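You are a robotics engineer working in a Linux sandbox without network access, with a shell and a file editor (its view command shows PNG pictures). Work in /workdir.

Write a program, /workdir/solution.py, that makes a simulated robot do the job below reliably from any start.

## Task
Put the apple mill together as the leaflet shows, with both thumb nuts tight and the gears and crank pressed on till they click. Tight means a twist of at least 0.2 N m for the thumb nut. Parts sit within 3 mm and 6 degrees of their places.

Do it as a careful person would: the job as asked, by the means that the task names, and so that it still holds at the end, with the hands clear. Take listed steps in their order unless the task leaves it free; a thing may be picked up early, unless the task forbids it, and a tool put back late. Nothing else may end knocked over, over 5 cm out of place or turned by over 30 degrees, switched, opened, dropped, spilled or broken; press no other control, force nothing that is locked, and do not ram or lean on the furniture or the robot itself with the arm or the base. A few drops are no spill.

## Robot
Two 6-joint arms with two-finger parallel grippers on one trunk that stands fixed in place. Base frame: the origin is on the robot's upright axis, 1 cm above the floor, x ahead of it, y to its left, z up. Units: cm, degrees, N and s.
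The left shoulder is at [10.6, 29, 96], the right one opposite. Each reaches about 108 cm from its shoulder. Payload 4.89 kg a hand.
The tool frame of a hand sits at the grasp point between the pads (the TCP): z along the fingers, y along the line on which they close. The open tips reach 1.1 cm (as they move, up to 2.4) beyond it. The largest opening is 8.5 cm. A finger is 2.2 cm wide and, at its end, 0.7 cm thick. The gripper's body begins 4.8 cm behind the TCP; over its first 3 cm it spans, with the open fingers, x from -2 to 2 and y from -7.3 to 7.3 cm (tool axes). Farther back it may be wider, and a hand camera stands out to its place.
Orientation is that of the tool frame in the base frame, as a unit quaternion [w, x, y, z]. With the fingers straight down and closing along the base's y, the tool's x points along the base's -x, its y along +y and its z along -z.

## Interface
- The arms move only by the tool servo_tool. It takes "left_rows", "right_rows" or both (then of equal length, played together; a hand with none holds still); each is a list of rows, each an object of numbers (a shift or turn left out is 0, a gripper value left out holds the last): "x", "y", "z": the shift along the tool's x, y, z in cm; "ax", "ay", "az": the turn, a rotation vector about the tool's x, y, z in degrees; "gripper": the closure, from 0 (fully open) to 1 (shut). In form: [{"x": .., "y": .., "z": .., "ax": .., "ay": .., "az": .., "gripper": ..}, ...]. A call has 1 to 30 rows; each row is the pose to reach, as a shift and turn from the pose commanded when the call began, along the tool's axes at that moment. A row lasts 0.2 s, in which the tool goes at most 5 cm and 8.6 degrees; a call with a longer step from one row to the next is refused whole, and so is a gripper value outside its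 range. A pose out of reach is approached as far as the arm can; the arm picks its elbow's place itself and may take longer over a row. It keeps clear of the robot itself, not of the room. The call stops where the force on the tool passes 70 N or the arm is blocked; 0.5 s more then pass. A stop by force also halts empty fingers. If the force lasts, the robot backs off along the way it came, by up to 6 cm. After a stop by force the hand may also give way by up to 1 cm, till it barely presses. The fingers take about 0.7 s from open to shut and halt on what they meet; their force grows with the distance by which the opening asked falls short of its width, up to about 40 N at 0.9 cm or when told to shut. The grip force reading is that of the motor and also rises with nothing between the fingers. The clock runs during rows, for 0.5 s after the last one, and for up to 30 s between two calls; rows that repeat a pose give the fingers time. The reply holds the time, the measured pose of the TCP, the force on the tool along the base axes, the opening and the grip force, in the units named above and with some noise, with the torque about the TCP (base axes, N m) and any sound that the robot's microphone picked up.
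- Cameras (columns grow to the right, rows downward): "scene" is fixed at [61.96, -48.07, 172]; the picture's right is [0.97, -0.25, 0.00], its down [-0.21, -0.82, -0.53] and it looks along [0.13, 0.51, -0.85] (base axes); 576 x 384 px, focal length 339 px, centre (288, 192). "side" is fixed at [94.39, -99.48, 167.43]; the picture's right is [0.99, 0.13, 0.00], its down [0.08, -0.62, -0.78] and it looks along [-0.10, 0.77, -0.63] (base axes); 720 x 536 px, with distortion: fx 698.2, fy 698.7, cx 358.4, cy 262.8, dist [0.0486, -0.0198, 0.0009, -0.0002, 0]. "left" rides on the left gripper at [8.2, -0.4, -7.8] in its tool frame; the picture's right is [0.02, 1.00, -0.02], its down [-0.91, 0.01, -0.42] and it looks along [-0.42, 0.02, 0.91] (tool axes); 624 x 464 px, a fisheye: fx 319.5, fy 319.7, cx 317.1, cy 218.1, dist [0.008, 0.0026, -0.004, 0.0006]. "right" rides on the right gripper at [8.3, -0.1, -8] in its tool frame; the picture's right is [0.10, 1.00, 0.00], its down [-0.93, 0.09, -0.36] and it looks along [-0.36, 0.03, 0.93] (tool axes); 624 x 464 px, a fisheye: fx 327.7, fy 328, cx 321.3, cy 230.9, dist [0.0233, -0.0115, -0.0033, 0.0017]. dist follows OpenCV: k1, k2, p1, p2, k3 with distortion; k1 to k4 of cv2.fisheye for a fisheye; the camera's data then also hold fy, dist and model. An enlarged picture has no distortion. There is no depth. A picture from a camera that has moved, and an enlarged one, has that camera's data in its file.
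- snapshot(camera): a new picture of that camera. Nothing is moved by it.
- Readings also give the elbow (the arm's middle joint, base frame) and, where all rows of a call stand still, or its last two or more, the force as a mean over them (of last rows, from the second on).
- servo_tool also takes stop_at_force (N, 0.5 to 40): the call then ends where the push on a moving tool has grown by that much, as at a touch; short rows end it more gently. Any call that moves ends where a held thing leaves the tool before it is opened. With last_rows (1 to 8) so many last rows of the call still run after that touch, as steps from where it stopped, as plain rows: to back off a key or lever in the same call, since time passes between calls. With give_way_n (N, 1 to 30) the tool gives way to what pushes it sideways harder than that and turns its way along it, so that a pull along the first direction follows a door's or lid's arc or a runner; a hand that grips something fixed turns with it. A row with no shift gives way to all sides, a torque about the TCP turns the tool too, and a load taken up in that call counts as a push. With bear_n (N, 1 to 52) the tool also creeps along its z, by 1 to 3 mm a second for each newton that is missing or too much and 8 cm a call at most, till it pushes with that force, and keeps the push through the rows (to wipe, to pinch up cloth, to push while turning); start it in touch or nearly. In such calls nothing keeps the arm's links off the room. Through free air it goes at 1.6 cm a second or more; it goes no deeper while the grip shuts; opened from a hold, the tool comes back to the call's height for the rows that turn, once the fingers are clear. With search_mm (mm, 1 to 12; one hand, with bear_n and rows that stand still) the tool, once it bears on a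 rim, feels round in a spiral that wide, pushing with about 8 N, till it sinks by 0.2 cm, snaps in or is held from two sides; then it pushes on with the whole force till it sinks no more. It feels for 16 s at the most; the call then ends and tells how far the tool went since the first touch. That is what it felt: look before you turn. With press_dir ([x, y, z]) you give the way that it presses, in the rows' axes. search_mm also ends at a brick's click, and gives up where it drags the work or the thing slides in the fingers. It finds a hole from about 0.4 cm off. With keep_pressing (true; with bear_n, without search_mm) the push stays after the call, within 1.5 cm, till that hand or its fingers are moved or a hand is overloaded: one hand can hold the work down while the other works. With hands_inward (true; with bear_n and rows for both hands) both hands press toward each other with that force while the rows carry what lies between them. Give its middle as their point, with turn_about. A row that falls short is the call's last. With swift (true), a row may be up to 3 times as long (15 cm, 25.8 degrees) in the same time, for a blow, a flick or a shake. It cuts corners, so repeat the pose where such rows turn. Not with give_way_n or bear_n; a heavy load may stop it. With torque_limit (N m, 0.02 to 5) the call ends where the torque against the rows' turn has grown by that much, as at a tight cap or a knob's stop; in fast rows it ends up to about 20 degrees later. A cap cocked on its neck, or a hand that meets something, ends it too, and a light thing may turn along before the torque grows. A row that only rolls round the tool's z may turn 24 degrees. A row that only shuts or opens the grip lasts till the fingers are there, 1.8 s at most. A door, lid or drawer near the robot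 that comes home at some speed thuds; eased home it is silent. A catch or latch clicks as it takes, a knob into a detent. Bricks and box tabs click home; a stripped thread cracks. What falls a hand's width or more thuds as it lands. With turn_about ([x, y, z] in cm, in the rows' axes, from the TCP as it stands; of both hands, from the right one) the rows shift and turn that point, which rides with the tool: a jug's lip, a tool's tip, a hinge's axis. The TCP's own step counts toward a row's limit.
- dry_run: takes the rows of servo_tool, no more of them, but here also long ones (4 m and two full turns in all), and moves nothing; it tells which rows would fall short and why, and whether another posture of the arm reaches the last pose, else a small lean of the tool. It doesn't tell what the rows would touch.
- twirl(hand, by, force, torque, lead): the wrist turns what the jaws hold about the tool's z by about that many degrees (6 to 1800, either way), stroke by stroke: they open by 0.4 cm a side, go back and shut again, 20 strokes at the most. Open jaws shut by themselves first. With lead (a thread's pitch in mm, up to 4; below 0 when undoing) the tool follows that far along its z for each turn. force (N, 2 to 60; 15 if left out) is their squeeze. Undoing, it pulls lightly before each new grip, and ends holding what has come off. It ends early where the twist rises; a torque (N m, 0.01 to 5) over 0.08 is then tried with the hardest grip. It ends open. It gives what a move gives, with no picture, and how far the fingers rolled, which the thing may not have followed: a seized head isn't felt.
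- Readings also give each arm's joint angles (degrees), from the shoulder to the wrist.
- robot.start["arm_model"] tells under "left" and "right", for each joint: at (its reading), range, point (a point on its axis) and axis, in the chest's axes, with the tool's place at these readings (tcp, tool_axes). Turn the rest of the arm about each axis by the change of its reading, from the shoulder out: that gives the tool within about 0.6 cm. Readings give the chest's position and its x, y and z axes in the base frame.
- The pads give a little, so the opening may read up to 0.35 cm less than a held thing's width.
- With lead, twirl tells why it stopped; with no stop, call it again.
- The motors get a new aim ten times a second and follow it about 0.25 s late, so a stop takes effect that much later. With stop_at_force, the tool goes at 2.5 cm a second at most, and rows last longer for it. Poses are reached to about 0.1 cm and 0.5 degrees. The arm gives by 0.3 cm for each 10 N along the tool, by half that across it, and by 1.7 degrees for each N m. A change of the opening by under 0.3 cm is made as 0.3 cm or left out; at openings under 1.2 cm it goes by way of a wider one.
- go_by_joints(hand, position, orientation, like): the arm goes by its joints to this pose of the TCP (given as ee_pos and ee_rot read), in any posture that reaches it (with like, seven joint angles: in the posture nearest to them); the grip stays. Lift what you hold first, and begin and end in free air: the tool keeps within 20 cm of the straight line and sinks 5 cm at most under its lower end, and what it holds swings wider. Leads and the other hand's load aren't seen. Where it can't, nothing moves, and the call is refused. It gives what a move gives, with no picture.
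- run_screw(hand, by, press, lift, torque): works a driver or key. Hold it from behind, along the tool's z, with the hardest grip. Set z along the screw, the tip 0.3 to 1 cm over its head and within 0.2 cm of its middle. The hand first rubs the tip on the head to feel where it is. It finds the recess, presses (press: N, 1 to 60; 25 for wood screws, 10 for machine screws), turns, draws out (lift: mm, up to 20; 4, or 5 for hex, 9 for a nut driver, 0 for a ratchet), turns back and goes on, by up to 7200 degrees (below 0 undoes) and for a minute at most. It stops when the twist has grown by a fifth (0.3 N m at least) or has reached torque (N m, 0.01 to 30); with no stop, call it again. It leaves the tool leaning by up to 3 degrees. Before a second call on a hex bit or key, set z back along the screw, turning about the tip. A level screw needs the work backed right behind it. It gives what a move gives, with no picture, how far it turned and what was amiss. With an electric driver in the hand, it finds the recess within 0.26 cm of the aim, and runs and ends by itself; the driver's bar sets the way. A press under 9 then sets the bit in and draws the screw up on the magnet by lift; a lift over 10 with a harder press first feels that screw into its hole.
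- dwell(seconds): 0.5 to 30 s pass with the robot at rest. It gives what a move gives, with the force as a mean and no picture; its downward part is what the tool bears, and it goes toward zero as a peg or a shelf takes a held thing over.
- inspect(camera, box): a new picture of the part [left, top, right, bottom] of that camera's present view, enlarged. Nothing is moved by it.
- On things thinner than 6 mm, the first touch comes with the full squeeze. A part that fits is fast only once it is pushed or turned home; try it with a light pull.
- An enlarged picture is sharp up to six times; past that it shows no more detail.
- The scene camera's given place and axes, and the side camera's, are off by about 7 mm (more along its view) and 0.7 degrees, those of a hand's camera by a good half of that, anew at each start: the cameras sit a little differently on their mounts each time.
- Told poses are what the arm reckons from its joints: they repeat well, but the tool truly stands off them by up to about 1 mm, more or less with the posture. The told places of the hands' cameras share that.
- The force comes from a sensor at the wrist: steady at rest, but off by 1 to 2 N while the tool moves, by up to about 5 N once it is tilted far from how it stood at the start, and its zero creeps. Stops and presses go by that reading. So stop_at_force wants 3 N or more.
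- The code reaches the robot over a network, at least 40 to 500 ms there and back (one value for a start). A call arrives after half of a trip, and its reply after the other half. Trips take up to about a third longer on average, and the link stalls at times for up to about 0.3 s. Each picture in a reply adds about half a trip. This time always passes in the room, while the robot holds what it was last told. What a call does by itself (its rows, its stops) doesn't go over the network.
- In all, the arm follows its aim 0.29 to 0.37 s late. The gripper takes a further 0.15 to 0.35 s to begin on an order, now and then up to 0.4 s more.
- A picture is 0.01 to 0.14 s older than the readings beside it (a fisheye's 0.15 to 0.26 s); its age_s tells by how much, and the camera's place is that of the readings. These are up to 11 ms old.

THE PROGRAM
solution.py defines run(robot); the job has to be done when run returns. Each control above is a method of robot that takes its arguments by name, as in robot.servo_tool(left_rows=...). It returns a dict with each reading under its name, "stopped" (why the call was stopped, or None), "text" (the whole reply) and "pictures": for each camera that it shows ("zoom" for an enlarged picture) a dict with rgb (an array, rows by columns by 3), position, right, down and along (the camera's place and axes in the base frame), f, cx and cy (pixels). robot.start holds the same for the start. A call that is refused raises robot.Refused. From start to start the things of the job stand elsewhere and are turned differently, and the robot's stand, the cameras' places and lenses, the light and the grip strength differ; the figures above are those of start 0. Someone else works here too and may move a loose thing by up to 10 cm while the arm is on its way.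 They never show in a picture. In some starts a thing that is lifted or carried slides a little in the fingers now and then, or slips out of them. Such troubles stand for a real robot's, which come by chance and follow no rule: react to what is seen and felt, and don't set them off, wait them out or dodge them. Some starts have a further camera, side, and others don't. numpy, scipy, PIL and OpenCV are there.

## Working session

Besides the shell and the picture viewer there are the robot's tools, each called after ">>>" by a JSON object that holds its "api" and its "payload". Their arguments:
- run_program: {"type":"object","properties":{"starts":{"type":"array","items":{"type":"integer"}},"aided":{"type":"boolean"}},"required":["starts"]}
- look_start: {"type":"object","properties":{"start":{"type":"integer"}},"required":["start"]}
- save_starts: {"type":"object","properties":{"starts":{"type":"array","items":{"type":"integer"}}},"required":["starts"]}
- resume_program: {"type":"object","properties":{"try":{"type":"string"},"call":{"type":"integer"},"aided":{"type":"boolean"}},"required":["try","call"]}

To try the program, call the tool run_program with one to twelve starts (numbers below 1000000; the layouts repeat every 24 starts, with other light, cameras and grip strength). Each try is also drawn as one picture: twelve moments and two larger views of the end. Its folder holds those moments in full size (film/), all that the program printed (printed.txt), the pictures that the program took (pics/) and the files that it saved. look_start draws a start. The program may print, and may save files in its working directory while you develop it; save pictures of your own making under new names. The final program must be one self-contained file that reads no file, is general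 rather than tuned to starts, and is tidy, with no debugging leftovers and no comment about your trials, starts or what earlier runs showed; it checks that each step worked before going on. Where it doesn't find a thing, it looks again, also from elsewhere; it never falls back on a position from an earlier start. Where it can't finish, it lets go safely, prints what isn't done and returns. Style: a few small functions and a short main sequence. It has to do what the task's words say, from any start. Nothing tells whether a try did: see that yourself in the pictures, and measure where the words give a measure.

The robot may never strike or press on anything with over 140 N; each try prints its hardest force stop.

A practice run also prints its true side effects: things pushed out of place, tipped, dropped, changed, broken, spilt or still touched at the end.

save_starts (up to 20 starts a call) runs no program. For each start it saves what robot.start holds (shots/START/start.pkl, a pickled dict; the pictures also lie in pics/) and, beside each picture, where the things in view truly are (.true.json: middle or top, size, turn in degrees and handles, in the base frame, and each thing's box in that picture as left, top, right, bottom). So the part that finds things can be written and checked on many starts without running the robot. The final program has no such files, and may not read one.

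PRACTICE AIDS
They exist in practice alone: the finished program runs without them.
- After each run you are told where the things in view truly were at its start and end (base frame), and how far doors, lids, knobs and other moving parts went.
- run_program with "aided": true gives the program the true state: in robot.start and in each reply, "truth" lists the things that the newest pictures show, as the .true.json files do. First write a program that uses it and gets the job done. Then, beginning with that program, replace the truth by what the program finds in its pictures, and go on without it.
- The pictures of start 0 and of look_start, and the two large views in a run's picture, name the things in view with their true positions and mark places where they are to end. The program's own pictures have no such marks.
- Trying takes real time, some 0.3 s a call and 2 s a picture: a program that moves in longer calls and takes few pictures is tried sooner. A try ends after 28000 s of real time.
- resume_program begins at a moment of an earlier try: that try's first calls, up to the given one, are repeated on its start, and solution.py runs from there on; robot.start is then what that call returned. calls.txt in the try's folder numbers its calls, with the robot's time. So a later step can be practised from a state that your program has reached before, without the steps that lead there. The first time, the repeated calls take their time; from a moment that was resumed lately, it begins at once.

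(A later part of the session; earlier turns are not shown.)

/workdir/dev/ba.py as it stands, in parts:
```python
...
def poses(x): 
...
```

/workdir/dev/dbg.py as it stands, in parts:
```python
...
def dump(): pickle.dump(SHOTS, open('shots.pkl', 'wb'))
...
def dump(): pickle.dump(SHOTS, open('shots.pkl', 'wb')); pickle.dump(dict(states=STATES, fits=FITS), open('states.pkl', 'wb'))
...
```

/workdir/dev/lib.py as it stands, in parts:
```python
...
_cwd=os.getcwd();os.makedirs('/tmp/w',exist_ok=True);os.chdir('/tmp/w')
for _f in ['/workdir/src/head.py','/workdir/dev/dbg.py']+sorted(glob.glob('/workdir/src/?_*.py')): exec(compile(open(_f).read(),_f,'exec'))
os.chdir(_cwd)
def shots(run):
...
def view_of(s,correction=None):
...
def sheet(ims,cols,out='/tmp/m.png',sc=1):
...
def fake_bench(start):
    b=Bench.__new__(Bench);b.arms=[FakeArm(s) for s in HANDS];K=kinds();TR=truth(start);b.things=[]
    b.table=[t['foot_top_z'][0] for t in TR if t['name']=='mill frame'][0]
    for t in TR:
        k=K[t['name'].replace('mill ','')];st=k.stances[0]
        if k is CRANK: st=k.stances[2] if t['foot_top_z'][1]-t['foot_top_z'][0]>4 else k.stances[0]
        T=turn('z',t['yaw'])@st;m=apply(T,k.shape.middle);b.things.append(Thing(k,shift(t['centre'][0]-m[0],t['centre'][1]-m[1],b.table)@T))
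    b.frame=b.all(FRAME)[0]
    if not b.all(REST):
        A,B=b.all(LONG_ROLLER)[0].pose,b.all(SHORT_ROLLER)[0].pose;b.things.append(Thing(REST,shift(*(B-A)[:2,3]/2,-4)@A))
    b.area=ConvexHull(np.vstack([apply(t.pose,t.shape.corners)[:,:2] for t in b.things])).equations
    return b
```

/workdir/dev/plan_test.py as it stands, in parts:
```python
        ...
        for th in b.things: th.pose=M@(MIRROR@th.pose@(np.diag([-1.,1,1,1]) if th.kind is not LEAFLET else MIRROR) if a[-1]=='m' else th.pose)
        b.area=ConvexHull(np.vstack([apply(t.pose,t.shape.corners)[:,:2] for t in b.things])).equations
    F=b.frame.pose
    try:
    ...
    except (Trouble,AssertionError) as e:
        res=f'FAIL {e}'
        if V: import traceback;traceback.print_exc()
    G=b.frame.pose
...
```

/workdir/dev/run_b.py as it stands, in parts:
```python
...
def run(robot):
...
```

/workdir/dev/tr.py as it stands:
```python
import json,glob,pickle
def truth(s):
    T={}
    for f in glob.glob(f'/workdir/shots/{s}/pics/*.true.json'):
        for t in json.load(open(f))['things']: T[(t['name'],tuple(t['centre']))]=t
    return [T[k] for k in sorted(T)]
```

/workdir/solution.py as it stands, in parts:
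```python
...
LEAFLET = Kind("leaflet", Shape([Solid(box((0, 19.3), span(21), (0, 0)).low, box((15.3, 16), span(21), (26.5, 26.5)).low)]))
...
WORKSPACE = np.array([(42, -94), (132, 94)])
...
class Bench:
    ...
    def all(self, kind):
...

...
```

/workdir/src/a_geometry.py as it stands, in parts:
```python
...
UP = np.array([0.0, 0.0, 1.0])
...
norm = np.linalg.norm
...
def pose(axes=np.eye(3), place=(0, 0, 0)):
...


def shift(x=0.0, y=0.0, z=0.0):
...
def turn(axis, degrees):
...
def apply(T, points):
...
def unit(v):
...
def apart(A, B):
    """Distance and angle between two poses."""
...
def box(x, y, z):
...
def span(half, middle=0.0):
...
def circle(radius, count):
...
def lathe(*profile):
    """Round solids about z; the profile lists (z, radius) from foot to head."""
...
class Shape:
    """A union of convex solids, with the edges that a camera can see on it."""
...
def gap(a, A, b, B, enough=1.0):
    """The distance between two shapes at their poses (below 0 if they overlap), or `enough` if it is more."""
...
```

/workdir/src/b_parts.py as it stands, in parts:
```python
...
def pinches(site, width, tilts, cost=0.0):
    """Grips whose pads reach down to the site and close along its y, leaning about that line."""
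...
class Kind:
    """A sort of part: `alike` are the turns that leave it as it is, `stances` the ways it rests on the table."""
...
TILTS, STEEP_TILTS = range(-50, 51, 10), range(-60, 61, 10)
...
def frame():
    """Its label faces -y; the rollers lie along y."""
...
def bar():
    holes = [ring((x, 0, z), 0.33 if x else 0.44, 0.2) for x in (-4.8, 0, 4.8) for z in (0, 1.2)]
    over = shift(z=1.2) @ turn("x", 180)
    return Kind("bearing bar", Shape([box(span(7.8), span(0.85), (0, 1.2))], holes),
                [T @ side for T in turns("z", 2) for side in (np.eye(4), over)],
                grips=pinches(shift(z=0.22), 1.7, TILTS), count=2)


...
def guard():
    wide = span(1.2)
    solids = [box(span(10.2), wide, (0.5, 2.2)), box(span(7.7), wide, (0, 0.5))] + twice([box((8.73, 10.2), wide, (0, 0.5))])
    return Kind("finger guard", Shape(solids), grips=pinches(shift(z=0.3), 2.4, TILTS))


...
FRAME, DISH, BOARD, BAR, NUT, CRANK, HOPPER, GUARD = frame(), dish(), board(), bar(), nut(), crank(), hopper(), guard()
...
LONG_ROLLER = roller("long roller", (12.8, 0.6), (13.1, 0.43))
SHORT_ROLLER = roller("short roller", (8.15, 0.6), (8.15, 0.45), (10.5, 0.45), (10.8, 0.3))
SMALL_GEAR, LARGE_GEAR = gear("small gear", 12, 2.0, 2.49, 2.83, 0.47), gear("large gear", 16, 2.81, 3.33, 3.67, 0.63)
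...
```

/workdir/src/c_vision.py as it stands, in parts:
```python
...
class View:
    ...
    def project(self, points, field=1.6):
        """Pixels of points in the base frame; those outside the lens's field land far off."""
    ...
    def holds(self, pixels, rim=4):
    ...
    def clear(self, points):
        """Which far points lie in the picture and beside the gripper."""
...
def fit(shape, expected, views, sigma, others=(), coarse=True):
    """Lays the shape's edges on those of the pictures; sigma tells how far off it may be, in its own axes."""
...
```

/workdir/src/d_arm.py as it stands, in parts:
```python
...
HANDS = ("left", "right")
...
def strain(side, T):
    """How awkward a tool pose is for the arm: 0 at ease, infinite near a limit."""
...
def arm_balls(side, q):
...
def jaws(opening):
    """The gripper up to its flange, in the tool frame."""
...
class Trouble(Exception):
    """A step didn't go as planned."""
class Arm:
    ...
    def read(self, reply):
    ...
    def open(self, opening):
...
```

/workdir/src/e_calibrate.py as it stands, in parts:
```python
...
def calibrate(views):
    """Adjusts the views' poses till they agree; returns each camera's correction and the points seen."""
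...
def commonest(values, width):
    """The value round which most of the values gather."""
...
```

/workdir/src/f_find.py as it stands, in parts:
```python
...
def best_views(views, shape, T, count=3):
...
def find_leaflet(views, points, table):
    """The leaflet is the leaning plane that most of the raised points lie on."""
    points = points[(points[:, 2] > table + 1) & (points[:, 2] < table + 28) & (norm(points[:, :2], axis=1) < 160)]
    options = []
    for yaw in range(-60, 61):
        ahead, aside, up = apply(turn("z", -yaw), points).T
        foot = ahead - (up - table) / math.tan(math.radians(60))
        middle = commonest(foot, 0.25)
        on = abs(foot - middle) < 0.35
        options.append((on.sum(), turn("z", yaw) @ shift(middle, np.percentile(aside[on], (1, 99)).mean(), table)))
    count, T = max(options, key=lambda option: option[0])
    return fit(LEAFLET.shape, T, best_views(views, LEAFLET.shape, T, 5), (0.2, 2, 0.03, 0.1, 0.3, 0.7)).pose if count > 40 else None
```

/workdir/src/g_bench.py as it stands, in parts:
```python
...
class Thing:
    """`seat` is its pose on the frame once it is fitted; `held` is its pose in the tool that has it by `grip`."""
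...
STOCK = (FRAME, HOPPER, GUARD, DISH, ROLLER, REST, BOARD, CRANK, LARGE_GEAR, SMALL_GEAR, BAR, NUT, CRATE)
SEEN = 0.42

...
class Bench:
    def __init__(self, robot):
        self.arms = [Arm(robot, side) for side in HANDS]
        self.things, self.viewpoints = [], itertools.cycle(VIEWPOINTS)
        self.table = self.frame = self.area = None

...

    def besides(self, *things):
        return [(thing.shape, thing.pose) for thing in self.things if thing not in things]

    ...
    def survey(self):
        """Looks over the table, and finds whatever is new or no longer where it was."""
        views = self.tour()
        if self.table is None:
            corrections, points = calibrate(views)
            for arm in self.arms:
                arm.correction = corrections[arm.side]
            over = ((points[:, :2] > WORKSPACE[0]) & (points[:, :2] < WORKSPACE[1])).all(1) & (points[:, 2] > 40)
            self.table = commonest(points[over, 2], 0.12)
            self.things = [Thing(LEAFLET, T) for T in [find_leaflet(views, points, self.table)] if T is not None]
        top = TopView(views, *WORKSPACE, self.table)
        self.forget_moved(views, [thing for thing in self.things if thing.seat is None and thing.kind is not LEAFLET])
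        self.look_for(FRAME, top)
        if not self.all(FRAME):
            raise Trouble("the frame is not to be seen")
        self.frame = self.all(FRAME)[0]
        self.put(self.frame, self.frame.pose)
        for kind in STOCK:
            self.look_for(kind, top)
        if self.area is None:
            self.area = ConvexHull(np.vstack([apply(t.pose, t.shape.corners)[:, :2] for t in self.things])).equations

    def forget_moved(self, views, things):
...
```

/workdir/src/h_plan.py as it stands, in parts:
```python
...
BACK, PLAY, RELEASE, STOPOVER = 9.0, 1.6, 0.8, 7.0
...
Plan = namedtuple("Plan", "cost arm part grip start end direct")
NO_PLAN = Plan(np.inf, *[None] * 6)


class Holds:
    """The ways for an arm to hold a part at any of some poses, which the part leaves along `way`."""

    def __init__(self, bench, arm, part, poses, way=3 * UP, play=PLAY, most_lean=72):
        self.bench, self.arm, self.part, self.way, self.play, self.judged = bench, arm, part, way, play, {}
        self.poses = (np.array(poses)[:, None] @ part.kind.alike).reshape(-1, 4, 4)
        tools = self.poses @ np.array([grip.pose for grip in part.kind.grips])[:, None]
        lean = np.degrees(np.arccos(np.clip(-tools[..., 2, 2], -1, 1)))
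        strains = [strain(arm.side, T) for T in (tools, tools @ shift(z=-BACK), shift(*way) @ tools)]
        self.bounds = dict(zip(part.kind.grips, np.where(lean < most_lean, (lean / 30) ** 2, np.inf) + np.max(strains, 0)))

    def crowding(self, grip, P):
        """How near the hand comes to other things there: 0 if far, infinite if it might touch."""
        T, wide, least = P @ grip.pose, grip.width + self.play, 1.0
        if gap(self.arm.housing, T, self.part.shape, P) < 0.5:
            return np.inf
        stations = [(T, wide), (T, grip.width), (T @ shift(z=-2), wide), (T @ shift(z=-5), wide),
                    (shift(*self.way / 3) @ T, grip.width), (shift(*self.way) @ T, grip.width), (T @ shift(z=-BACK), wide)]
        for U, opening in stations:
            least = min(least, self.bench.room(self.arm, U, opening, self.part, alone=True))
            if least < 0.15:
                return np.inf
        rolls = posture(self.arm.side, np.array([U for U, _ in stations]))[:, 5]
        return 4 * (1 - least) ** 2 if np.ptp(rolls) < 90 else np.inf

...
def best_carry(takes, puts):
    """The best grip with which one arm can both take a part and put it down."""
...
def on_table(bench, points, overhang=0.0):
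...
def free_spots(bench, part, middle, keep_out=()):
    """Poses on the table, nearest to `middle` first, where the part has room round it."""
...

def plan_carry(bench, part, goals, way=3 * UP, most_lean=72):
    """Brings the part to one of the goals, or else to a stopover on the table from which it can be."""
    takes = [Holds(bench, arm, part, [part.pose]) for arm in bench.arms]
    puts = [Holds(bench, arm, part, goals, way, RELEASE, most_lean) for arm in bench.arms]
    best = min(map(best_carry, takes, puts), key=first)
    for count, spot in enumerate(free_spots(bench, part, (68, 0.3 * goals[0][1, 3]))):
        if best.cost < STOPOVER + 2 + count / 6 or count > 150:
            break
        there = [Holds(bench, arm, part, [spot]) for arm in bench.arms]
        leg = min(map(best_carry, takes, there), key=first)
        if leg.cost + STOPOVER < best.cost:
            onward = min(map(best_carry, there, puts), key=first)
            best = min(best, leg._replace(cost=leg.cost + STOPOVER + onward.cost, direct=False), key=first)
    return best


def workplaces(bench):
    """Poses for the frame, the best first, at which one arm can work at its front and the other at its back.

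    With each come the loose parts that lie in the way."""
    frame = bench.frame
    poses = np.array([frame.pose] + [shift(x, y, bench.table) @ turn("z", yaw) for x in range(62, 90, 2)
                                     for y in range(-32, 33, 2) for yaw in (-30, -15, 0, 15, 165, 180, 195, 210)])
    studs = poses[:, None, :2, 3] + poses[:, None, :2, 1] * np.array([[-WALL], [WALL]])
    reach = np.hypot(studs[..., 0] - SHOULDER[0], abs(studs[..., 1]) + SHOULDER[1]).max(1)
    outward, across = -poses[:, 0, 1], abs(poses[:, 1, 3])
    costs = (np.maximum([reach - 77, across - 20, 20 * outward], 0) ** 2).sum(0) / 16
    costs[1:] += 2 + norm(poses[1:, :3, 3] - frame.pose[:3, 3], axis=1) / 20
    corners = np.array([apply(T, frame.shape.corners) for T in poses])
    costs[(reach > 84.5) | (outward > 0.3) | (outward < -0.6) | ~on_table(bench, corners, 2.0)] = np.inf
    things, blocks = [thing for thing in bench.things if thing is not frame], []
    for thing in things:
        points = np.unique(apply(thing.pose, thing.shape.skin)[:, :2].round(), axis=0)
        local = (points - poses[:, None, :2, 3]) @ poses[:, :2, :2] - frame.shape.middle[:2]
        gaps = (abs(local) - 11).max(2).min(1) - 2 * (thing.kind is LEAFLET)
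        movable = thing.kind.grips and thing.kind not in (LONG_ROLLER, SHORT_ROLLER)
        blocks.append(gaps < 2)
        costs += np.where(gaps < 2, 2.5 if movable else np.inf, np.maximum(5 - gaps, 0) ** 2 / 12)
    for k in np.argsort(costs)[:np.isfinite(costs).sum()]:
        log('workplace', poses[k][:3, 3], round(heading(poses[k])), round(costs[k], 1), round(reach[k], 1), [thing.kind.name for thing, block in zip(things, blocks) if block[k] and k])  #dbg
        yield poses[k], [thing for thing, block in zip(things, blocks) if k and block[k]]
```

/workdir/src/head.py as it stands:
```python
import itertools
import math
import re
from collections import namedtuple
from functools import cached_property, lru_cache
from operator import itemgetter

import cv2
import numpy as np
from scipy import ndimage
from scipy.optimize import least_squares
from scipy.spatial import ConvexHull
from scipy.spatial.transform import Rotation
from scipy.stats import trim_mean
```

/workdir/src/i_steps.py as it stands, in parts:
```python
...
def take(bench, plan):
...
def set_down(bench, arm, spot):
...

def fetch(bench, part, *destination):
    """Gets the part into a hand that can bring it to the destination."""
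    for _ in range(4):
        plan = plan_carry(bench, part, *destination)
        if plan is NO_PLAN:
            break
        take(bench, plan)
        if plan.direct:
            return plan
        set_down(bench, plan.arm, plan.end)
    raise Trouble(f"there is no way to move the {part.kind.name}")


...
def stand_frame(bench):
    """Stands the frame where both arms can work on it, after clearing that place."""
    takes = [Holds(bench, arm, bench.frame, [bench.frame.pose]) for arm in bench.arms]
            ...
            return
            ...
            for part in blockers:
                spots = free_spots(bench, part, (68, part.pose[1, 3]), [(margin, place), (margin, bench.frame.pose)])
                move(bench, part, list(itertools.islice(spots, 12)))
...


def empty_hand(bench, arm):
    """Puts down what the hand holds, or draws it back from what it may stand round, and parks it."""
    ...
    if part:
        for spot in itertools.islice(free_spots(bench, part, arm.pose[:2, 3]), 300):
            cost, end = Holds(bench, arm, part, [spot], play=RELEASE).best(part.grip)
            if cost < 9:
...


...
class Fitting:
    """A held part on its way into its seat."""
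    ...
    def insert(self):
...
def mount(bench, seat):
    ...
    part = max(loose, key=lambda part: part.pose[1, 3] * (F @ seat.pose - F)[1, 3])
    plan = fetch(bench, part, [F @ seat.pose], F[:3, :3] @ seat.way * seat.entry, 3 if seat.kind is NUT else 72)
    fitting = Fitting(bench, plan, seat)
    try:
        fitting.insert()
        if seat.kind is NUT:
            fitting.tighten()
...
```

```bash
cd /workdir && export OMP_NUM_THREADS=1 OPENBLAS_NUM_THREADS=1; (timeout 570 python3 dev/plan_test.py 0 1 2 3 4 5 > /tmp/r0.txt 2>&1 & timeout 570 python3 dev/plan_test.py 6 7 8 9 10 11 > /tmp/r1.txt 2>&1; wait); cat /tmp/r0.txt /tmp/r1.txt
```

```text
Traceback (most recent call last):
  File "/workdir/dev/plan_test.py", line 29, in <module>
    stand_frame(b)
    ~~~~~~~~~~~^^^
  File "/workdir/src/i_steps.py", line 86, in stand_frame
    move(bench, part, list(itertools.islice(spots, 12)))
    ~~~~^^^^^^^^^^^^^^^^^^^^^^^^^^^^^^^^^^^^^^^^^^^^^^^^
  File "/workdir/src/i_steps.py", line 72, in move
    plan = fetch(bench, part, spots)
  File "/workdir/src/i_steps.py", line 61, in fetch
    plan = plan_carry(bench, part, *destination)
  File "/workdir/src/h_plan.py", line 81, in plan_carry
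    puts = [Holds(bench, arm, part, goals, way, RELEASE, most_lean) for arm in bench.arms]
            ~~~~~^^^^^^^^^^^^^^^^^^^^^^^^^^^^^^^^^^^^^^^^^^^^^^^^^^
  File "/workdir/src/h_plan.py", line 15, in __init__
    self.poses = (np.array(poses)[:, None] @ part.kind.alike).reshape(-1, 4, 4)
                  ~~~~~~~~~~~~~~~~~~~~~~~~~^~~~~~~~~~~~~~~~~
ValueError: matmul: Input operand 1 has a mismatch in its core dimension 0, with gufunc signature (n?,k),(k,m?)->(n?,m?) (size 4 is different from 1)
Traceback (most recent call last):
  File "/workdir/dev/plan_test.py", line 29, in <module>
    stand_frame(b)
    ~~~~~~~~~~~^^^
  File "/workdir/src/i_steps.py", line 86, in stand_frame
    move(bench, part, list(itertools.islice(spots, 12)))
    ~~~~^^^^^^^^^^^^^^^^^^^^^^^^^^^^^^^^^^^^^^^^^^^^^^^^
  File "/workdir/src/i_steps.py", line 72, in move
    plan = fetch(bench, part, spots)
  File "/workdir/src/i_steps.py", line 61, in fetch
    plan = plan_carry(bench, part, *destination)
  File "/workdir/src/h_plan.py", line 81, in plan_carry
    puts = [Holds(bench, arm, part, goals, way, RELEASE, most_lean) for arm in bench.arms]
            ~~~~~^^^^^^^^^^^^^^^^^^^^^^^^^^^^^^^^^^^^^^^^^^^^^^^^^^
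  File "/workdir/src/h_plan.py", line 15, in __init__
    self.poses = (np.array(poses)[:, None] @ part.kind.alike).reshape(-1, 4, 4)
                  ~~~~~~~~~~~~~~~~~~~~~~~~~^~~~~~~~~~~~~~~~~
ValueError: matmul: Input operand 1 has a mismatch in its core dimension 0, with gufunc signature (n?,k),(k,m?)->(n?,m?) (size 4 is different from 1)
```

```bash
cd /workdir && cat > /tmp/t11.py <<'E'
exec(open('/workdir/dev/lib.py').read())
ims=[]
for run in('012_start3','013_start1','013_start4','013_start7','013_start8','013_start34'):
    views=[view_of(s) for s in shots(run)[2:]];c,P=calibrate(views)
    over=((P[:,:2]>WORKSPACE[0])&(P[:,:2]<WORKSPACE[1])).all(1)&(P[:,2]>40);z=commonest(P[over,2],.12)
    xs,ys=np.meshgrid(np.arange(30,150,.4),np.arange(-110,110,.4));G=np.c_[xs.ravel(),ys.ravel(),np.full(xs.size,z)];acc=0;w=1e-3
    for v in views:
        m=(v.clear(G)*unit(v.pose[:3,3]-G)[:,2]**12).reshape(xs.shape)[...,None];acc=acc+m*cv2.remap(v.rgb,np.float32(v.project(G).reshape(*xs.shape,2)),None,1);w=w+m
    im=np.uint8(acc/w)
    for p in P[abs(P[:,2]-z)<.25]: cv2.circle(im,(int((p[0]-30)/.4),int((p[1]+110)/.4)),1,(0,255,0),-1)
    ims.append(im[::-1]);pickle.dump((find_leaflet(views,P,z),P,z),open(f'/tmp/leaf_{int(run.split("start")[1])%24}.pkl','wb'))
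sheet(ims,6,sc=.9)
E
python3 /tmp/t11.py
```

```text
(no output)
```

View /tmp/m.png

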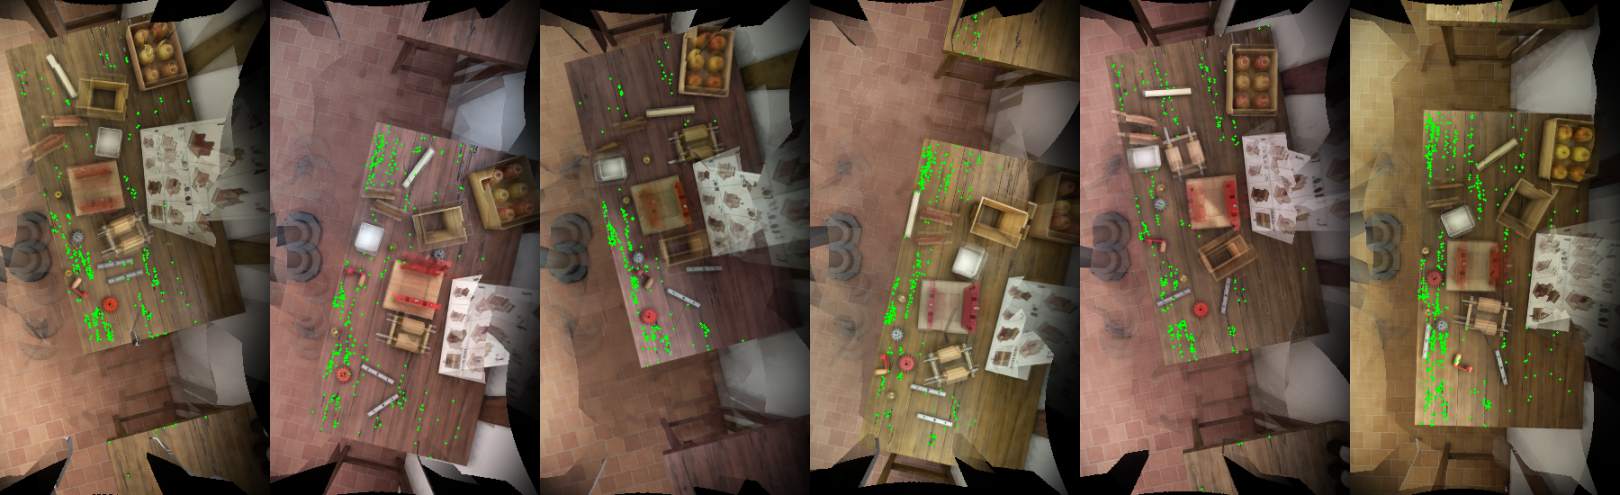

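```bash
cd /workdir && cp /tmp/leaf_*.pkl dev/ && python3 - <<'E'
p='/workdir/src/g_bench.py';s=open(p).read()
s=s.replace('''            corrections, points = calibrate(views)
            for arm in self.arms:
                arm.correction = corrections[arm.side]
            over = ((points[:, :2] > WORKSPACE[0]) & (points[:, :2] < WORKSPACE[1])).all(1) & (points[:, 2] > 40)
            self.table = commonest(points[over, 2], 0.12)
            self.things = [Thing(LEAFLET, T) for T in [find_leaflet(views, points, self.table)] if T is not None]
''','''            self.get_bearings(views)
''')
s=s.replace('''            self.area = ConvexHull(np.vstack([apply(t.pose, t.shape.corners)[:, :2] for t in self.things])).equations
''','''            self.area = table_area(np.vstack([apply(t.pose, t.shape.corners)[:, :2] for t in self.things]), self.grain)

    def get_bearings(self, views):
        corrections, points = calibrate(views)
        for arm in self.arms:
            arm.correction = corrections[arm.side]
        over = ((points[:, :2] > WORKSPACE[0]) & (points[:, :2] < WORKSPACE[1])).all(1) & (points[:, 2] > 40)
        self.table = commonest(points[over, 2], 0.12)
        self.grain = points[abs(points[:, 2] - self.table) < 0.25, :2]
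        self.things = [Thing(LEAFLET, T) for T in find_leaflet(views, points, self.table)]
''')
s=s.replace("self.table = self.frame = self.area = None","self.table = self.grain = self.area = self.frame = None")
open(p,'w').write(s)
p='/workdir/src/f_find.py';s=open(p).read()
a=s.index("    return fit(LEAFLET.shape, T")
s=s[:a]+'''    found = fit(LEAFLET.shape, T, best_views(views, LEAFLET.shape, T, 5), (0.2, 2, 0.03, 0.1, 0.3, 0.7))
    return [found.pose] if count > 40 else []


def table_area(corners, grain):
    """The sides of a patch that is surely table: it spans the things on it and the wood grain seen near them."""
    sides, grain = ConvexHull(corners).equations, np.unique(grain.round(), axis=0)
    near = (grain @ sides[:, :2].T + sides[:, 2]).max(1) < 22
    dense = (norm(grain[:, None] - grain, axis=2) < 4).sum(1) > 3
    return ConvexHull(np.vstack([corners, grain[near & dense]])).equations
'''
open(p,'w').write(s)
p='/workdir/src/h_plan.py';s=open(p).read()
s=s.replace("np.unique(apply(thing.pose, thing.shape.skin)[:, :2].round(), axis=0)","np.unique((2 * apply(thing.pose, thing.shape.skin)[:, :2]).round(), axis=0) / 2")
s=s.replace("(abs(local) - 11).max(2)","(abs(local) - (11, 10.75)).max(2)")
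s=s.replace("blocks.append(gaps < 2)","blocks.append(gaps < 1.5)").replace("np.where(gaps < 2, 2.5 if movable else np.inf, np.maximum(5 - gaps, 0) ** 2 / 12)","np.where(gaps < 1.5, 1.5 + thing.shape.radius / 5 if movable else np.inf, np.maximum(5 - gaps, 0) ** 2 / 16)")
open(p,'w').write(s)
p='/workdir/src/i_steps.py';s=open(p).read()
s=s.replace("    plan = fetch(bench, part, spots)\n","    if not spots:\n        raise Trouble(f\"there is no room for the {part.kind.name}\")\n    plan = fetch(bench, part, spots)\n")
s=s.replace(", [(margin, place), (margin, bench.frame.pose)])",", [(margin, place)])")
open(p,'w').write(s)
p='/workdir/dev/lib.py';s=open(p).read()
s=s.replace("    b.area=ConvexHull(np.vstack([apply(t.pose,t.shape.corners)[:,:2] for t in b.things])).equations\n","""    C=np.vstack([apply(t.pose,t.shape.corners)[:,:2] for t in b.things]);b.grain=C
    if os.path.exists(f'/workdir/dev/leaf_{start}.pkl'):
        T,P,z=pickle.load(open(f'/workdir/dev/leaf_{start}.pkl','rb'));b.things.append(Thing(LEAFLET,shift(z=b.table-z)@T));b.grain=P[abs(P[:,2]-z)<.25,:2]
    else: b.grain=np.vstack([C+(4,12),C+(4,-12)])
    b.area=table_area(np.vstack([apply(t.pose,t.shape.corners)[:,:2] for t in b.things]),b.grain)
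""")
open(p,'w').write(s)
p='/workdir/dev/plan_test.py';s=open(p).read()
s=s.replace("b.area=ConvexHull(np.vstack([apply(t.pose,t.shape.corners)[:,:2] for t in b.things])).equations","b.area=table_area(np.vstack([apply(t.pose,t.shape.corners)[:,:2] for t in b.things]),apply(M,np.c_[b.grain*(1,-1 if a[-1]=='m' else 1),0*b.grain[:,0]])[:,:2])")
open(p,'w').write(s)
E
cat > dev/pt.sh <<'E'
#!/bin/bash
# pt.sh "starts for core 1" "starts for core 2"
cd /workdir; export OMP_NUM_THREADS=1 OPENBLAS_NUM_THREADS=1
(timeout 570 python3 dev/plan_test.py $1 > /tmp/r0.txt 2>&1 & timeout 570 python3 dev/plan_test.py $2 > /tmp/r1.txt 2>&1; wait); tail -n 14 -q /tmp/r0.txt /tmp/r1.txt
E
chmod +x dev/pt.sh; dev/pt.sh "0 1 2 3 4 5" "6 7 8 9 10 11"
```

```text
0 [83. 11.] -84 -> [72.  8.] -165 geaL0 fraL0 disL0 rolL0 rolL3 boaL1 boaL1 FAIL there is no way to move the bearing bar 4 s
1 [ 94. -18.] -14 -> [ 72. -18.] -30 craR0 fraR0 disL0 rolR0 rolR3 boaL1 boaR4 barR2 barR2 nutR1 nutR1 FAIL there is no way to move the small gear 5 s
2 [ 87. -10.] -165 -> [ 78. -14.] -165 nutR0 fraR0 disR0 rolR0 rolR3 boaL2 boaL2 barR2 barR2 nutR1 nutR1 geaL5 geaL6 craR18> craL6 hopL1 guaL2 ok 7 s
3 [73. 25.] -170 -> [73. 25.] -170 disL0 rolL0 rolL3 boaL1 boaL1 barL3 barR3 nutL1 nutL1 geaL5 geaL6 craR18> craL7 hopL1 guaL0 ok 8 s
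4 [84. 19.] -75 -> [74. 16.] -165 nutL0 fraL0 disL0 rolL0 rolL7 boaL1 boaL1 FAIL there is no way to move the bearing bar 4 s
5 [81. -4.] -98 -> [78. -2.] 0 fraR0 disL0 rolL0 rolL4 boaL1 boaL2 barR2 FAIL there is no way to move the bearing bar 3 s
6 [ 84. -11.] -98 -> [ 84. -11.] -98  FAIL there is no room for the pulp dish 1 s
7 [ 91. -27.] -94 -> [ 80. -20.] -165 nutR0 fraR0 disR4 rolR0 rolR3 boaR3 boaR2 barR2 barR2 nutR1 nutR1 geaL5 geaR6 FAIL the other hand can't get behind the frame 5 s
8 [88. 20.] 96 -> [82. 20.] 0 fraL0 disL0 rolL0 rolL3 boaL1 boaL1 barL3 barR10> barL2 nutL1 nutL1 geaR5 geaR6 craR18> craR7 FAIL there is no free way for the right arm 8 s
9 [83. 16.] -81 -> [80. 16.] 0 fraL0 disL0 rolL0 rolL3 boaL1 boaL1 barR5 barR7 nutR8> nutL1 nutL1 geaR5 geaR6 craR18> craR7 hopL2 guaL0 ok 7 s
10 [85. -8.] -92 -> [ 78. -12.] -150 geaL0 fraR0 disR0 rolR0 rolR3 boaL2 boaL2 barR2 barR3 nutL1 nutR1 geaR5 FAIL the other hand can't get behind the frame 6 s
11 [82. -8.] -81 -> [80. -8.] -150 fraL0 disR0 rolL0 rolL4 boaL2 boaL2 barR2 barR2 FAIL there is no way to move the thumb nut 3 s
```

```bash
cd /workdir && python3 - <<'E'
p='/workdir/dev/lib.py';s=open(p).read()
s=s.replace("b.grain=np.vstack([C+(4,12),C+(4,-12)])","b.grain=np.vstack([C+(x,y) for x in(3,4,5,6) for y in(-12,12)])")
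s+='''
def topmap(b,k=5):
    im=np.full((170*k,100*k,3),255,np.uint8);px=lambda P:np.int32(np.c_[(P[:,0]-35)*k,(85-P[:,1])*k])
    for t in b.things:
        for so in t.shape.solids: cv2.polylines(im,[cv2.convexHull(px(apply(t.pose,np.vstack(so[:2]))))],1,(0,0,0) if t.seat is None else (0,140,0),1)
    for a in b.arms:
        for sh in(jaws(round(a.opening,1)),a.housing):
            for so in sh.solids: cv2.polylines(im,[cv2.convexHull(px(apply(a.pose,np.vstack(so[:2]))))],1,(255,0,0),1)
        B,R=arm_balls(a.side,a.joints)
        for p,r in zip(px(B),R): cv2.circle(im,tuple(map(int,p)),int(r*k),(255,170,170),1)
    G=np.mgrid[35:135:1,-85:85:1].reshape(2,-1).T
    for p in px(G[on_table(b,G[:,None].astype(float))]): cv2.circle(im,tuple(map(int,p)),0,(150,150,255))
    return im
'''
open(p,'w').write(s)
p='/workdir/dev/plan_test.py';s=open(p).read()
s=s.replace("        res=f'FAIL {e}'\n","        res=f'FAIL {e}';cv2.imwrite(f'/tmp/fail_{a}.png',cv2.putText(topmap(b,4),a,(5,25),0,1,(0,0,0),2))\n")
open(p,'w').write(s)
E
dev/pt.sh "0 1 4 5 6" "7 8 10 11" | cut -c1-60 >/dev/null; cat > dev/fails.py <<'E'
import cv2,sys,numpy as np
cv2.imwrite('/tmp/m.png',np.hstack([cv2.imread(f'/tmp/fail_{a}.png')[:,:350] for a in sys.argv[1:]])[...,::-1])
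E
python3 dev/fails.py 0 1 4 5 11; cp /tmp/m.png /tmp/m2.png; python3 dev/fails.py 7 8 10
```

```text
(no output)
```

View /tmp/m2.png

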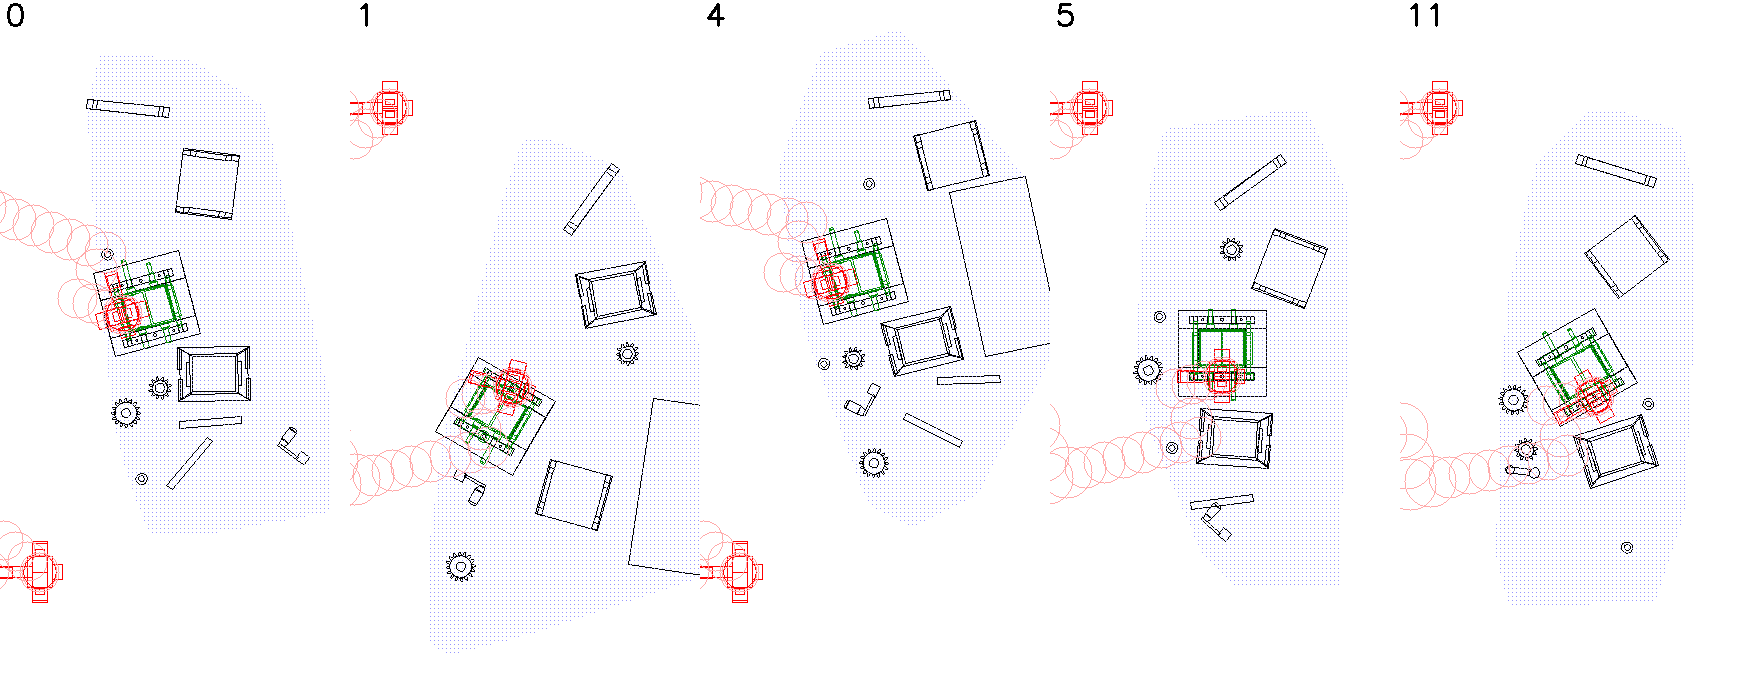

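View /tmp/m.png

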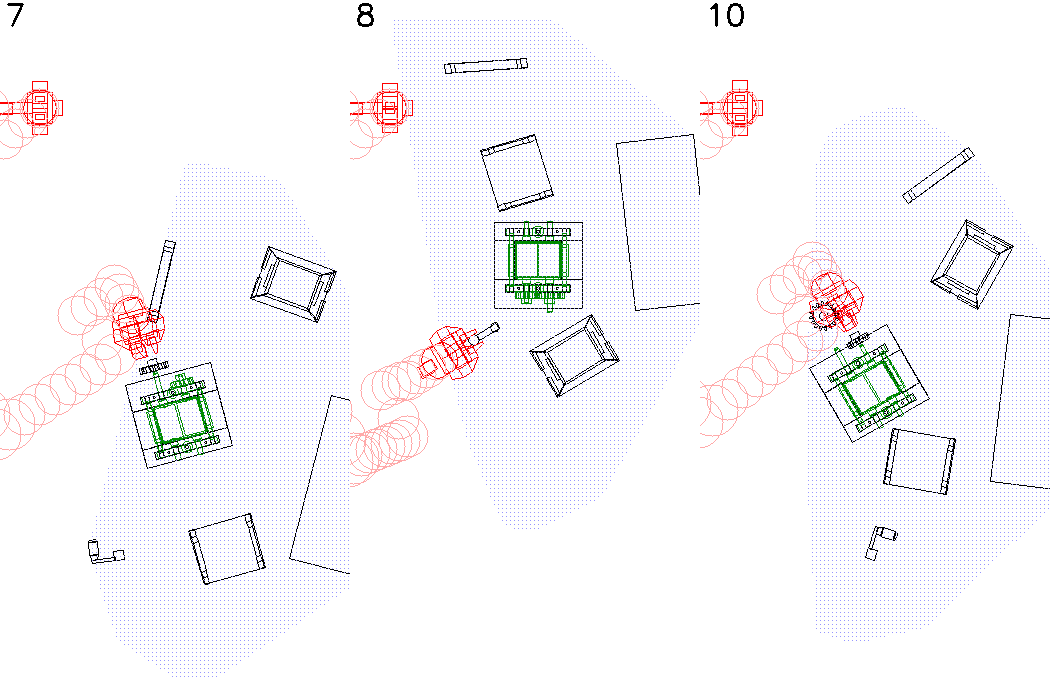

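```bash
cd /workdir && python3 - <<'E'
p='/workdir/src/head.py';s=open(p).read()
s="import copy\n"+s
open(p,'w').write(s)
p='/workdir/src/b_parts.py';s=open(p).read()
s=s.replace("grips=pinches(shift(z=0.22), 1.7, TILTS), count=2)","grips=[g for x in (0, -3, 3) for g in pinches(shift(x, 0, 0.22), 1.7, TILTS, abs(x))], count=2)")
s=s.replace("""Shape(solids), grips=pinches(shift(z=0.3), 2.4, TILTS))""","""Shape(solids), grips=[g for x in (0, -4, 4) for g in pinches(shift(x, 0, 0.3), 2.4, TILTS, abs(x) / 2)])""")
open(p,'w').write(s)
p='/workdir/src/g_bench.py';s=open(p).read()
s=s.replace('''    def besides(self, *things):''','''    def loose(self):
        """The parts that may be moved out of the way."""
        return [thing for thing in self.things if thing.kind in MOVABLE and thing.seat is None]

    def imagine(self, gone, added=()):
        bench = copy.copy(self)
        bench.things = [thing for thing in self.things if thing not in gone] + list(added)
        return bench

    def besides(self, *things):''')
s=s.replace("SEEN = 0.42","MOVABLE = (HOPPER, GUARD, DISH, BOARD, CRANK, LARGE_GEAR, SMALL_GEAR, BAR, NUT)\nSEEN = 0.42")
open(p,'w').write(s)

p='/workdir/src/h_plan.py';s=open(p).read()
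s=s.replace('''NO_PLAN = Plan(np.inf, *[None] * 6)
''','''NO_PLAN = Plan(np.inf, *[None] * 6)

# Poses that will do for a part, the way by which it leaves them, how far the tool may lean, and which hands may be used.
Goal = namedtuple("Goal", "poses way lean hands", defaults=[3 * UP, 72, HANDS])

# The room that the mill takes up while it is built.
MILL = Kind("mill", Shape([box(span(11), (-12, 9.5), (0, 1.8)), box(span(8.2), (-11, 9.6), (1.8, 16.7))]))
''')
a=s.index('    """The ways for an arm to hold');b=s.index("    def crowding")
s=s[:a]+'''    """The ways for an arm to hold a part at a goal; the fingers open by `play` there."""

    def __init__(self, bench, arm, part, goal, play=PLAY):
        self.bench, self.arm, self.part, self.way, self.play, self.judged = bench, arm, part, goal.way, play, {}
        self.poses = (np.array(goal.poses)[:, None] @ part.kind.alike).reshape(-1, 4, 4)
        tools = self.poses @ np.array([grip.pose for grip in part.kind.grips])[:, None]
        lean = np.degrees(np.arccos(np.clip(-tools[..., 2, 2], -1, 1)))
        costs = np.where((lean < goal.lean) & (arm.side in goal.hands), (lean / 30) ** 2, np.inf)
        costs += np.max([strain(arm.side, T) for T in (tools, tools @ shift(z=-BACK), shift(*goal.way) @ tools)], 0)
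        self.bounds = dict(zip(part.kind.grips, costs))

'''+s[b:]
a=s.index("def plan_carry");b=s.index("def workplaces")
s=s[:a]+'''def can_take(bench, part):
    return any(holds.best(grip)[0] < 8 for arm in bench.arms for holds in [Holds(bench, arm, part, Goal([part.pose]))]
               for grip in part.kind.grips)


def plan_carry(bench, part, goal):
    """Brings the part to the goal, or else to a stopover on the table from which it can be."""
    takes = [Holds(bench, arm, part, Goal([part.pose])) for arm in bench.arms]
    puts = [Holds(bench, arm, part, goal, RELEASE) for arm in bench.arms]
    best = min(map(best_carry, takes, puts), key=first)
    for count, spot in enumerate(free_spots(bench, part, (68, 0.3 * goal.poses[0][1, 3]))):
        if best.cost < STOPOVER + 2 + count / 6 or count > 200:
            break
        there = [Holds(bench, arm, part, Goal([spot])) for arm in bench.arms]
        leg = min(map(best_carry, takes, there), key=first)
        if leg.cost + STOPOVER < best.cost:
            onward = min(map(best_carry, there, puts), key=first)
            best = min(best, leg._replace(cost=leg.cost + STOPOVER + onward.cost, direct=False), key=first)
    return best


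'''+s[b:]
s=s.replace("        movable = thing.kind.grips and thing.kind not in (LONG_ROLLER, SHORT_ROLLER)\n","        clearing = 1.5 + thing.shape.radius / 5 if thing.kind in MOVABLE else np.inf\n")
s=s.replace("1.5 + thing.shape.radius / 5 if movable else np.inf, np.max","clearing, np.max")
open(p,'w').write(s)

p='/workdir/src/i_steps.py';s=open(p).read()
a=s.index("def fetch(");b=s.index("def empty_hand")
s=s[:a]+'''def fetch(bench, part, goal, depth=0):
    """Gets the part into a hand that can bring it to the goal."""
    for _ in range(5):
        plan = plan_carry(bench, part, goal)
        if plan is NO_PLAN:
            make_room(bench, part, goal, depth)
            continue
        take(bench, plan)
        if plan.direct:
            return plan
        set_down(bench, plan.arm, plan.end)
    raise Trouble(f"the {part.kind.name} can't be brought to its place")


def make_room(bench, part, goal, depth):
    """Moves aside a neighbour that keeps the hands from the part or from its goal."""
    def nearness(thing):
        return min(gap(part.shape, T, thing.shape, thing.pose, 20) for T in (part.pose, goal.poses[0]))

    near = sorted((thing for thing in bench.loose() if thing is not part), key=nearness)[:4]
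    for count, thing in enumerate(near if depth < 2 else (), 1):
        if plan_carry(bench.imagine(near[:count]), part, goal) is not NO_PLAN:
            space = Shape(lathe((-15, part.shape.radius + 11), (15, part.shape.radius + 11)))
            return move_aside(bench, thing, [(space, shift(*T[:3, 3])) for T in (part.pose, goal.poses[0])], depth + 1)
    raise Trouble(f"there is no way to move the {part.kind.name}")


def move_aside(bench, part, keep_out, depth=0):
    spots = list(itertools.islice(free_spots(bench, part, (68, part.pose[1, 3]), keep_out), 24))
    if not spots:
        raise Trouble(f"there is no room for the {part.kind.name}")
    plan = fetch(bench, part, Goal(spots), depth)
    set_down(bench, plan.arm, plan.end)


def stand_frame(bench):
    """Stands the frame where both arms can work on it, after moving the parts that it would cover or hem in."""
    frame, loose = bench.frame, bench.loose()
    bare, margin = bench.imagine(loose), Shape([box(span(16), (-18, 15), (0, 12))])
    takes = [Holds(bare, arm, frame, Goal([frame.pose])) for arm in bench.arms]
    for place, blockers in workplaces(bench):
        then = bench.imagine([frame, *loose], [Thing(MILL, place)])
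        blockers += [part for part in bench.things if part.kind.grips and part not in [frame, *blockers]
                     and apart(part.pose, place)[0] < 35 and not can_take(then, part)]
        stays = np.allclose(place, frame.pose)
        if all(part in loose and can_take(bare, part) for part in blockers) and (stays or any(
                best_carry(holds, Holds(bare, holds.arm, frame, Goal([place]))).cost < 6 for holds in takes)):
            for part in blockers:
                move_aside(bench, part, [(margin, place)])
            if not stays:
                plan = fetch(bench, frame, Goal([place]))
                set_down(bench, plan.arm, plan.end)
            return
    raise Trouble("there is no place to work on the frame")


'''+s[b:]
s=s.replace("Holds(bench, arm, part, [spot], play=RELEASE)","Holds(bench, arm, part, Goal([spot]), RELEASE)")
a=s.index("    plan = fetch(bench, part, [F @ seat.pose]");b=s.index("    try:\n        fitting.insert()")
s=s[:a]+'''    goal = Goal([F @ seat.pose], F[:3, :3] @ seat.way * seat.entry, 3 if seat.kind is NUT else 72,
                HANDS if seat.way is UP else [HANDS[int(F[1, 1] > 0)]])
    lane = [(part.shape, shift(*goal.way * share) @ goal.poses[0]) for share in (0, 0.5, 1, 1.5)]
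    for thing in bench.loose():
        if thing is not part and any(gap(*step, thing.shape, thing.pose) < 0.8 for step in lane[:3]):
            move_aside(bench, thing, lane)
    fitting = Fitting(bench, fetch(bench, part, goal), seat)
'''+s[b:]
open(p,'w').write(s)
p='/workdir/dev/lib.py';s=open(p).read()
s=s.replace("    b.frame=b.all(FRAME)[0]\n","""    b.frame=b.all(FRAME)[0];c=b.all(CRANK)[0]
    if min(gap(c.shape,c.pose,*o) for o in b.besides(c))<1 and abs(c.pose[2,2])<.5:
        m=apply(c.pose,c.shape.middle)*(1,1,0);c.pose=max((shift(*m)@turn('z',a)@shift(d)@shift(*-m)@c.pose for a in range(0,360,30) for d in(0,2)),key=lambda T:min(gap(c.shape,T,*o,2) for o in b.besides(c)))
""")
open(p,'w').write(s)
E
dev/pt.sh "0 1 2 3 4 5 0m 1m 2m 3m 4m 5m" "6 7 8 9 10 11 6m 7m 8m 9m 10m 11m"
```

```text
0 [83. 11.] -84 -> [72.  8.] -165 geaL0 fraL0 disL0 rolL0 rolL3 boaL1 boaL1 hopL2 barR3 barR2 nutR9> nutL1 nutR1 geaL6 geaL6 FAIL there is no way to move the crank 14 s
1 [ 94. -18.] -14 -> [ 72. -18.] -30 craL0 fraR0 disL0 rolR0 rolR3 boaL1 boaR4 barR2 barR2 nutR1 nutR1 FAIL there is no way to move the small gear 7 s
2 [ 87. -10.] -165 -> [ 78. -14.] -165 nutR0 fraR0 disR0 rolR0 rolR3 boaL2 boaL2 barR2 barR2 nutR1 nutR1 geaL5 geaL6 craR18> craL6 hopL1 guaL2 ok 7 s
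3 [73. 25.] -170 -> [73. 25.] -170 disL0 rolL0 rolL3 boaL1 boaL1 barL3 barR3 nutL1 nutL1 geaL5 geaL6 craR18> craL7 hopL1 guaL0 ok 9 s
4 [84. 19.] -75 -> [74. 16.] -165 nutL0 fraL0 disL0 rolL0 rolL7 boaL1 boaL1 FAIL there is no room for the hopper 5 s
5 [81. -4.] -98 -> [78. -2.] 0 fraR0 disL0 rolL0 rolL4 boaL1 boaL2 barR2 barR5 nutR1 nutL1 hopR1 geaR7 geaR6 hopR1 craR18> craR7 hopR1 guaL0 ok 8 s
0m [ 83. -11.] -96 -> [ 80. -12.] 180 fraR0 disR0 rolR0 rolR3 boaR1 boaR1 barL3 FAIL there is no room for the hopper 5 s
1m [94. 18.] -166 -> [70. 16.] -165 craL0 fraL0 disL0 rolL0 rolL3 boaR3 boaR1 barL2 barL2 nutL1 nutL1 FAIL there is no way to move the small gear 7 s
2m [87. 10.] -15 -> [80. 14.] -15 nutL0 fraL0 disL0 rolL0 rolL3 boaR2 boaR4 barL2 barL2 nutL1 nutL1 geaR5 geaR6 craL18> craR6 hopR1 guaR2 ok 7 s
3m [ 73. -25.] -10 -> [ 73. -25.] -10 disR0 rolR0 rolR3 boaR1 boaR1 barR3 barL3 nutR1 nutR1 geaR5 geaR6 craL20> craR8 hopR1 guaR0 ok 9 s
4m [ 84. -19.] -105 -> [ 74. -16.] -15 nutR0 fraR0 disR0 FAIL there is no way to move the long roller 7 s
5m [81.  4.] -82 -> [78.  2.] 180 fraL0 disL0 rolR3 rolR3 boaR2 boaR1 barL2 barL5 nutL1 nutR1 hopL1 geaL7 hopL1 geaL6 craL18> craL7 hopL1 guaR0 ok 8 s
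6 [ 84. -11.] -98 -> [ 84. -11.] -98  FAIL there is no room for the pulp dish 1 s
7 [ 91. -27.] -94 -> [ 80. -20.] -165 nutR0 fraR0 disR4 rolR0 rolR3 boaR3 boaR2 barR2 barR2 nutR1 nutR1 geaL5 geaR13> geaL6 craR19> craL8 hopL2 guaR0 ok 11 s
8 [88. 20.] 96 -> [82. 20.] 0 fraL0 disL0 rolL0 rolL3 boaL1 boaL1 barL3 barR10> barL2 nutL1 nutL1 geaR5 hopR1 geaR6 craR18> craR7 hopL1 guaL0 ok 10 s
9 [83. 16.] -81 -> [80. 16.] 0 fraL0 disL0 rolL0 rolL3 boaL1 boaL1 barR5 barR7 nutR8> nutL1 nutL1 geaR5 geaR6 craR18> craR7 hopL2 guaL0 ok 7 s
10 [85. -8.] -92 -> [ 78. -12.] -150 geaL0 fraR0 disR0 rolR0 rolR3 boaL2 boaL2 barR2 barR3 nutL1 nutR1 geaL6 geaL6 FAIL there is no way to move the crank 9 s
11 [82. -8.] -81 -> [80. -8.] -150 fraL0 disR0 rolL0 rolL4 boaL2 boaL2 barR2 barR2 hopR1 nutR9> nutL1 nutR1 geaL5 FAIL the other hand can't get behind the frame 8 s
6m [84. 11.] -82 -> [84. 11.] -82  FAIL there is no room for the pulp dish 1 s
7m [91. 27.] -86 -> [78. 20.] 0 nutL0 fraL0 disL3 rolL0 rolL3 boaL2 boaL3 barL2 barL2 nutL1 nutL1 geaR6 geaL13> geaR6 craL21> craR9 hopR2 guaL0 ok 9 s
8m [ 88. -20.] 84 -> [ 82. -20.] 180 fraR0 disR0 rolR0 rolR3 boaR1 boaR1 barR3 barL10> barR2 nutR1 nutR1 geaL5 geaL6 hopL1 craL18> craL7 hopR1 guaR0 ok 8 s
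9m [ 83. -16.] -99 -> [ 80. -16.] 180 fraR0 disR0 rolR0 rolR3 boaR1 boaR1 barL5 barL7 nutL8> nutR1 nutR1 geaL5 geaL6 craL18> craL7 hopR2 guaR0 ok 7 s
10m [85.  8.] -88 -> [76. 10.] -15 geaL0 nutL0 fraL0 disL0 rolL0 rolL3 boaR1 boaR2 barL2 barL3 nutL1 nutL1 geaR5 geaL13> geaR6 FAIL there is no way to move the crank 12 s
11m [82.  8.] -99 -> [78.  8.] -30 fraL0 disL0 rolR0 rolR4 boaR1 boaR2 barL2 barL2 hopL1 nutL8> nutL1 nutL1 geaR6 geaR6 FAIL the other hand can't get behind the frame 8 s
```

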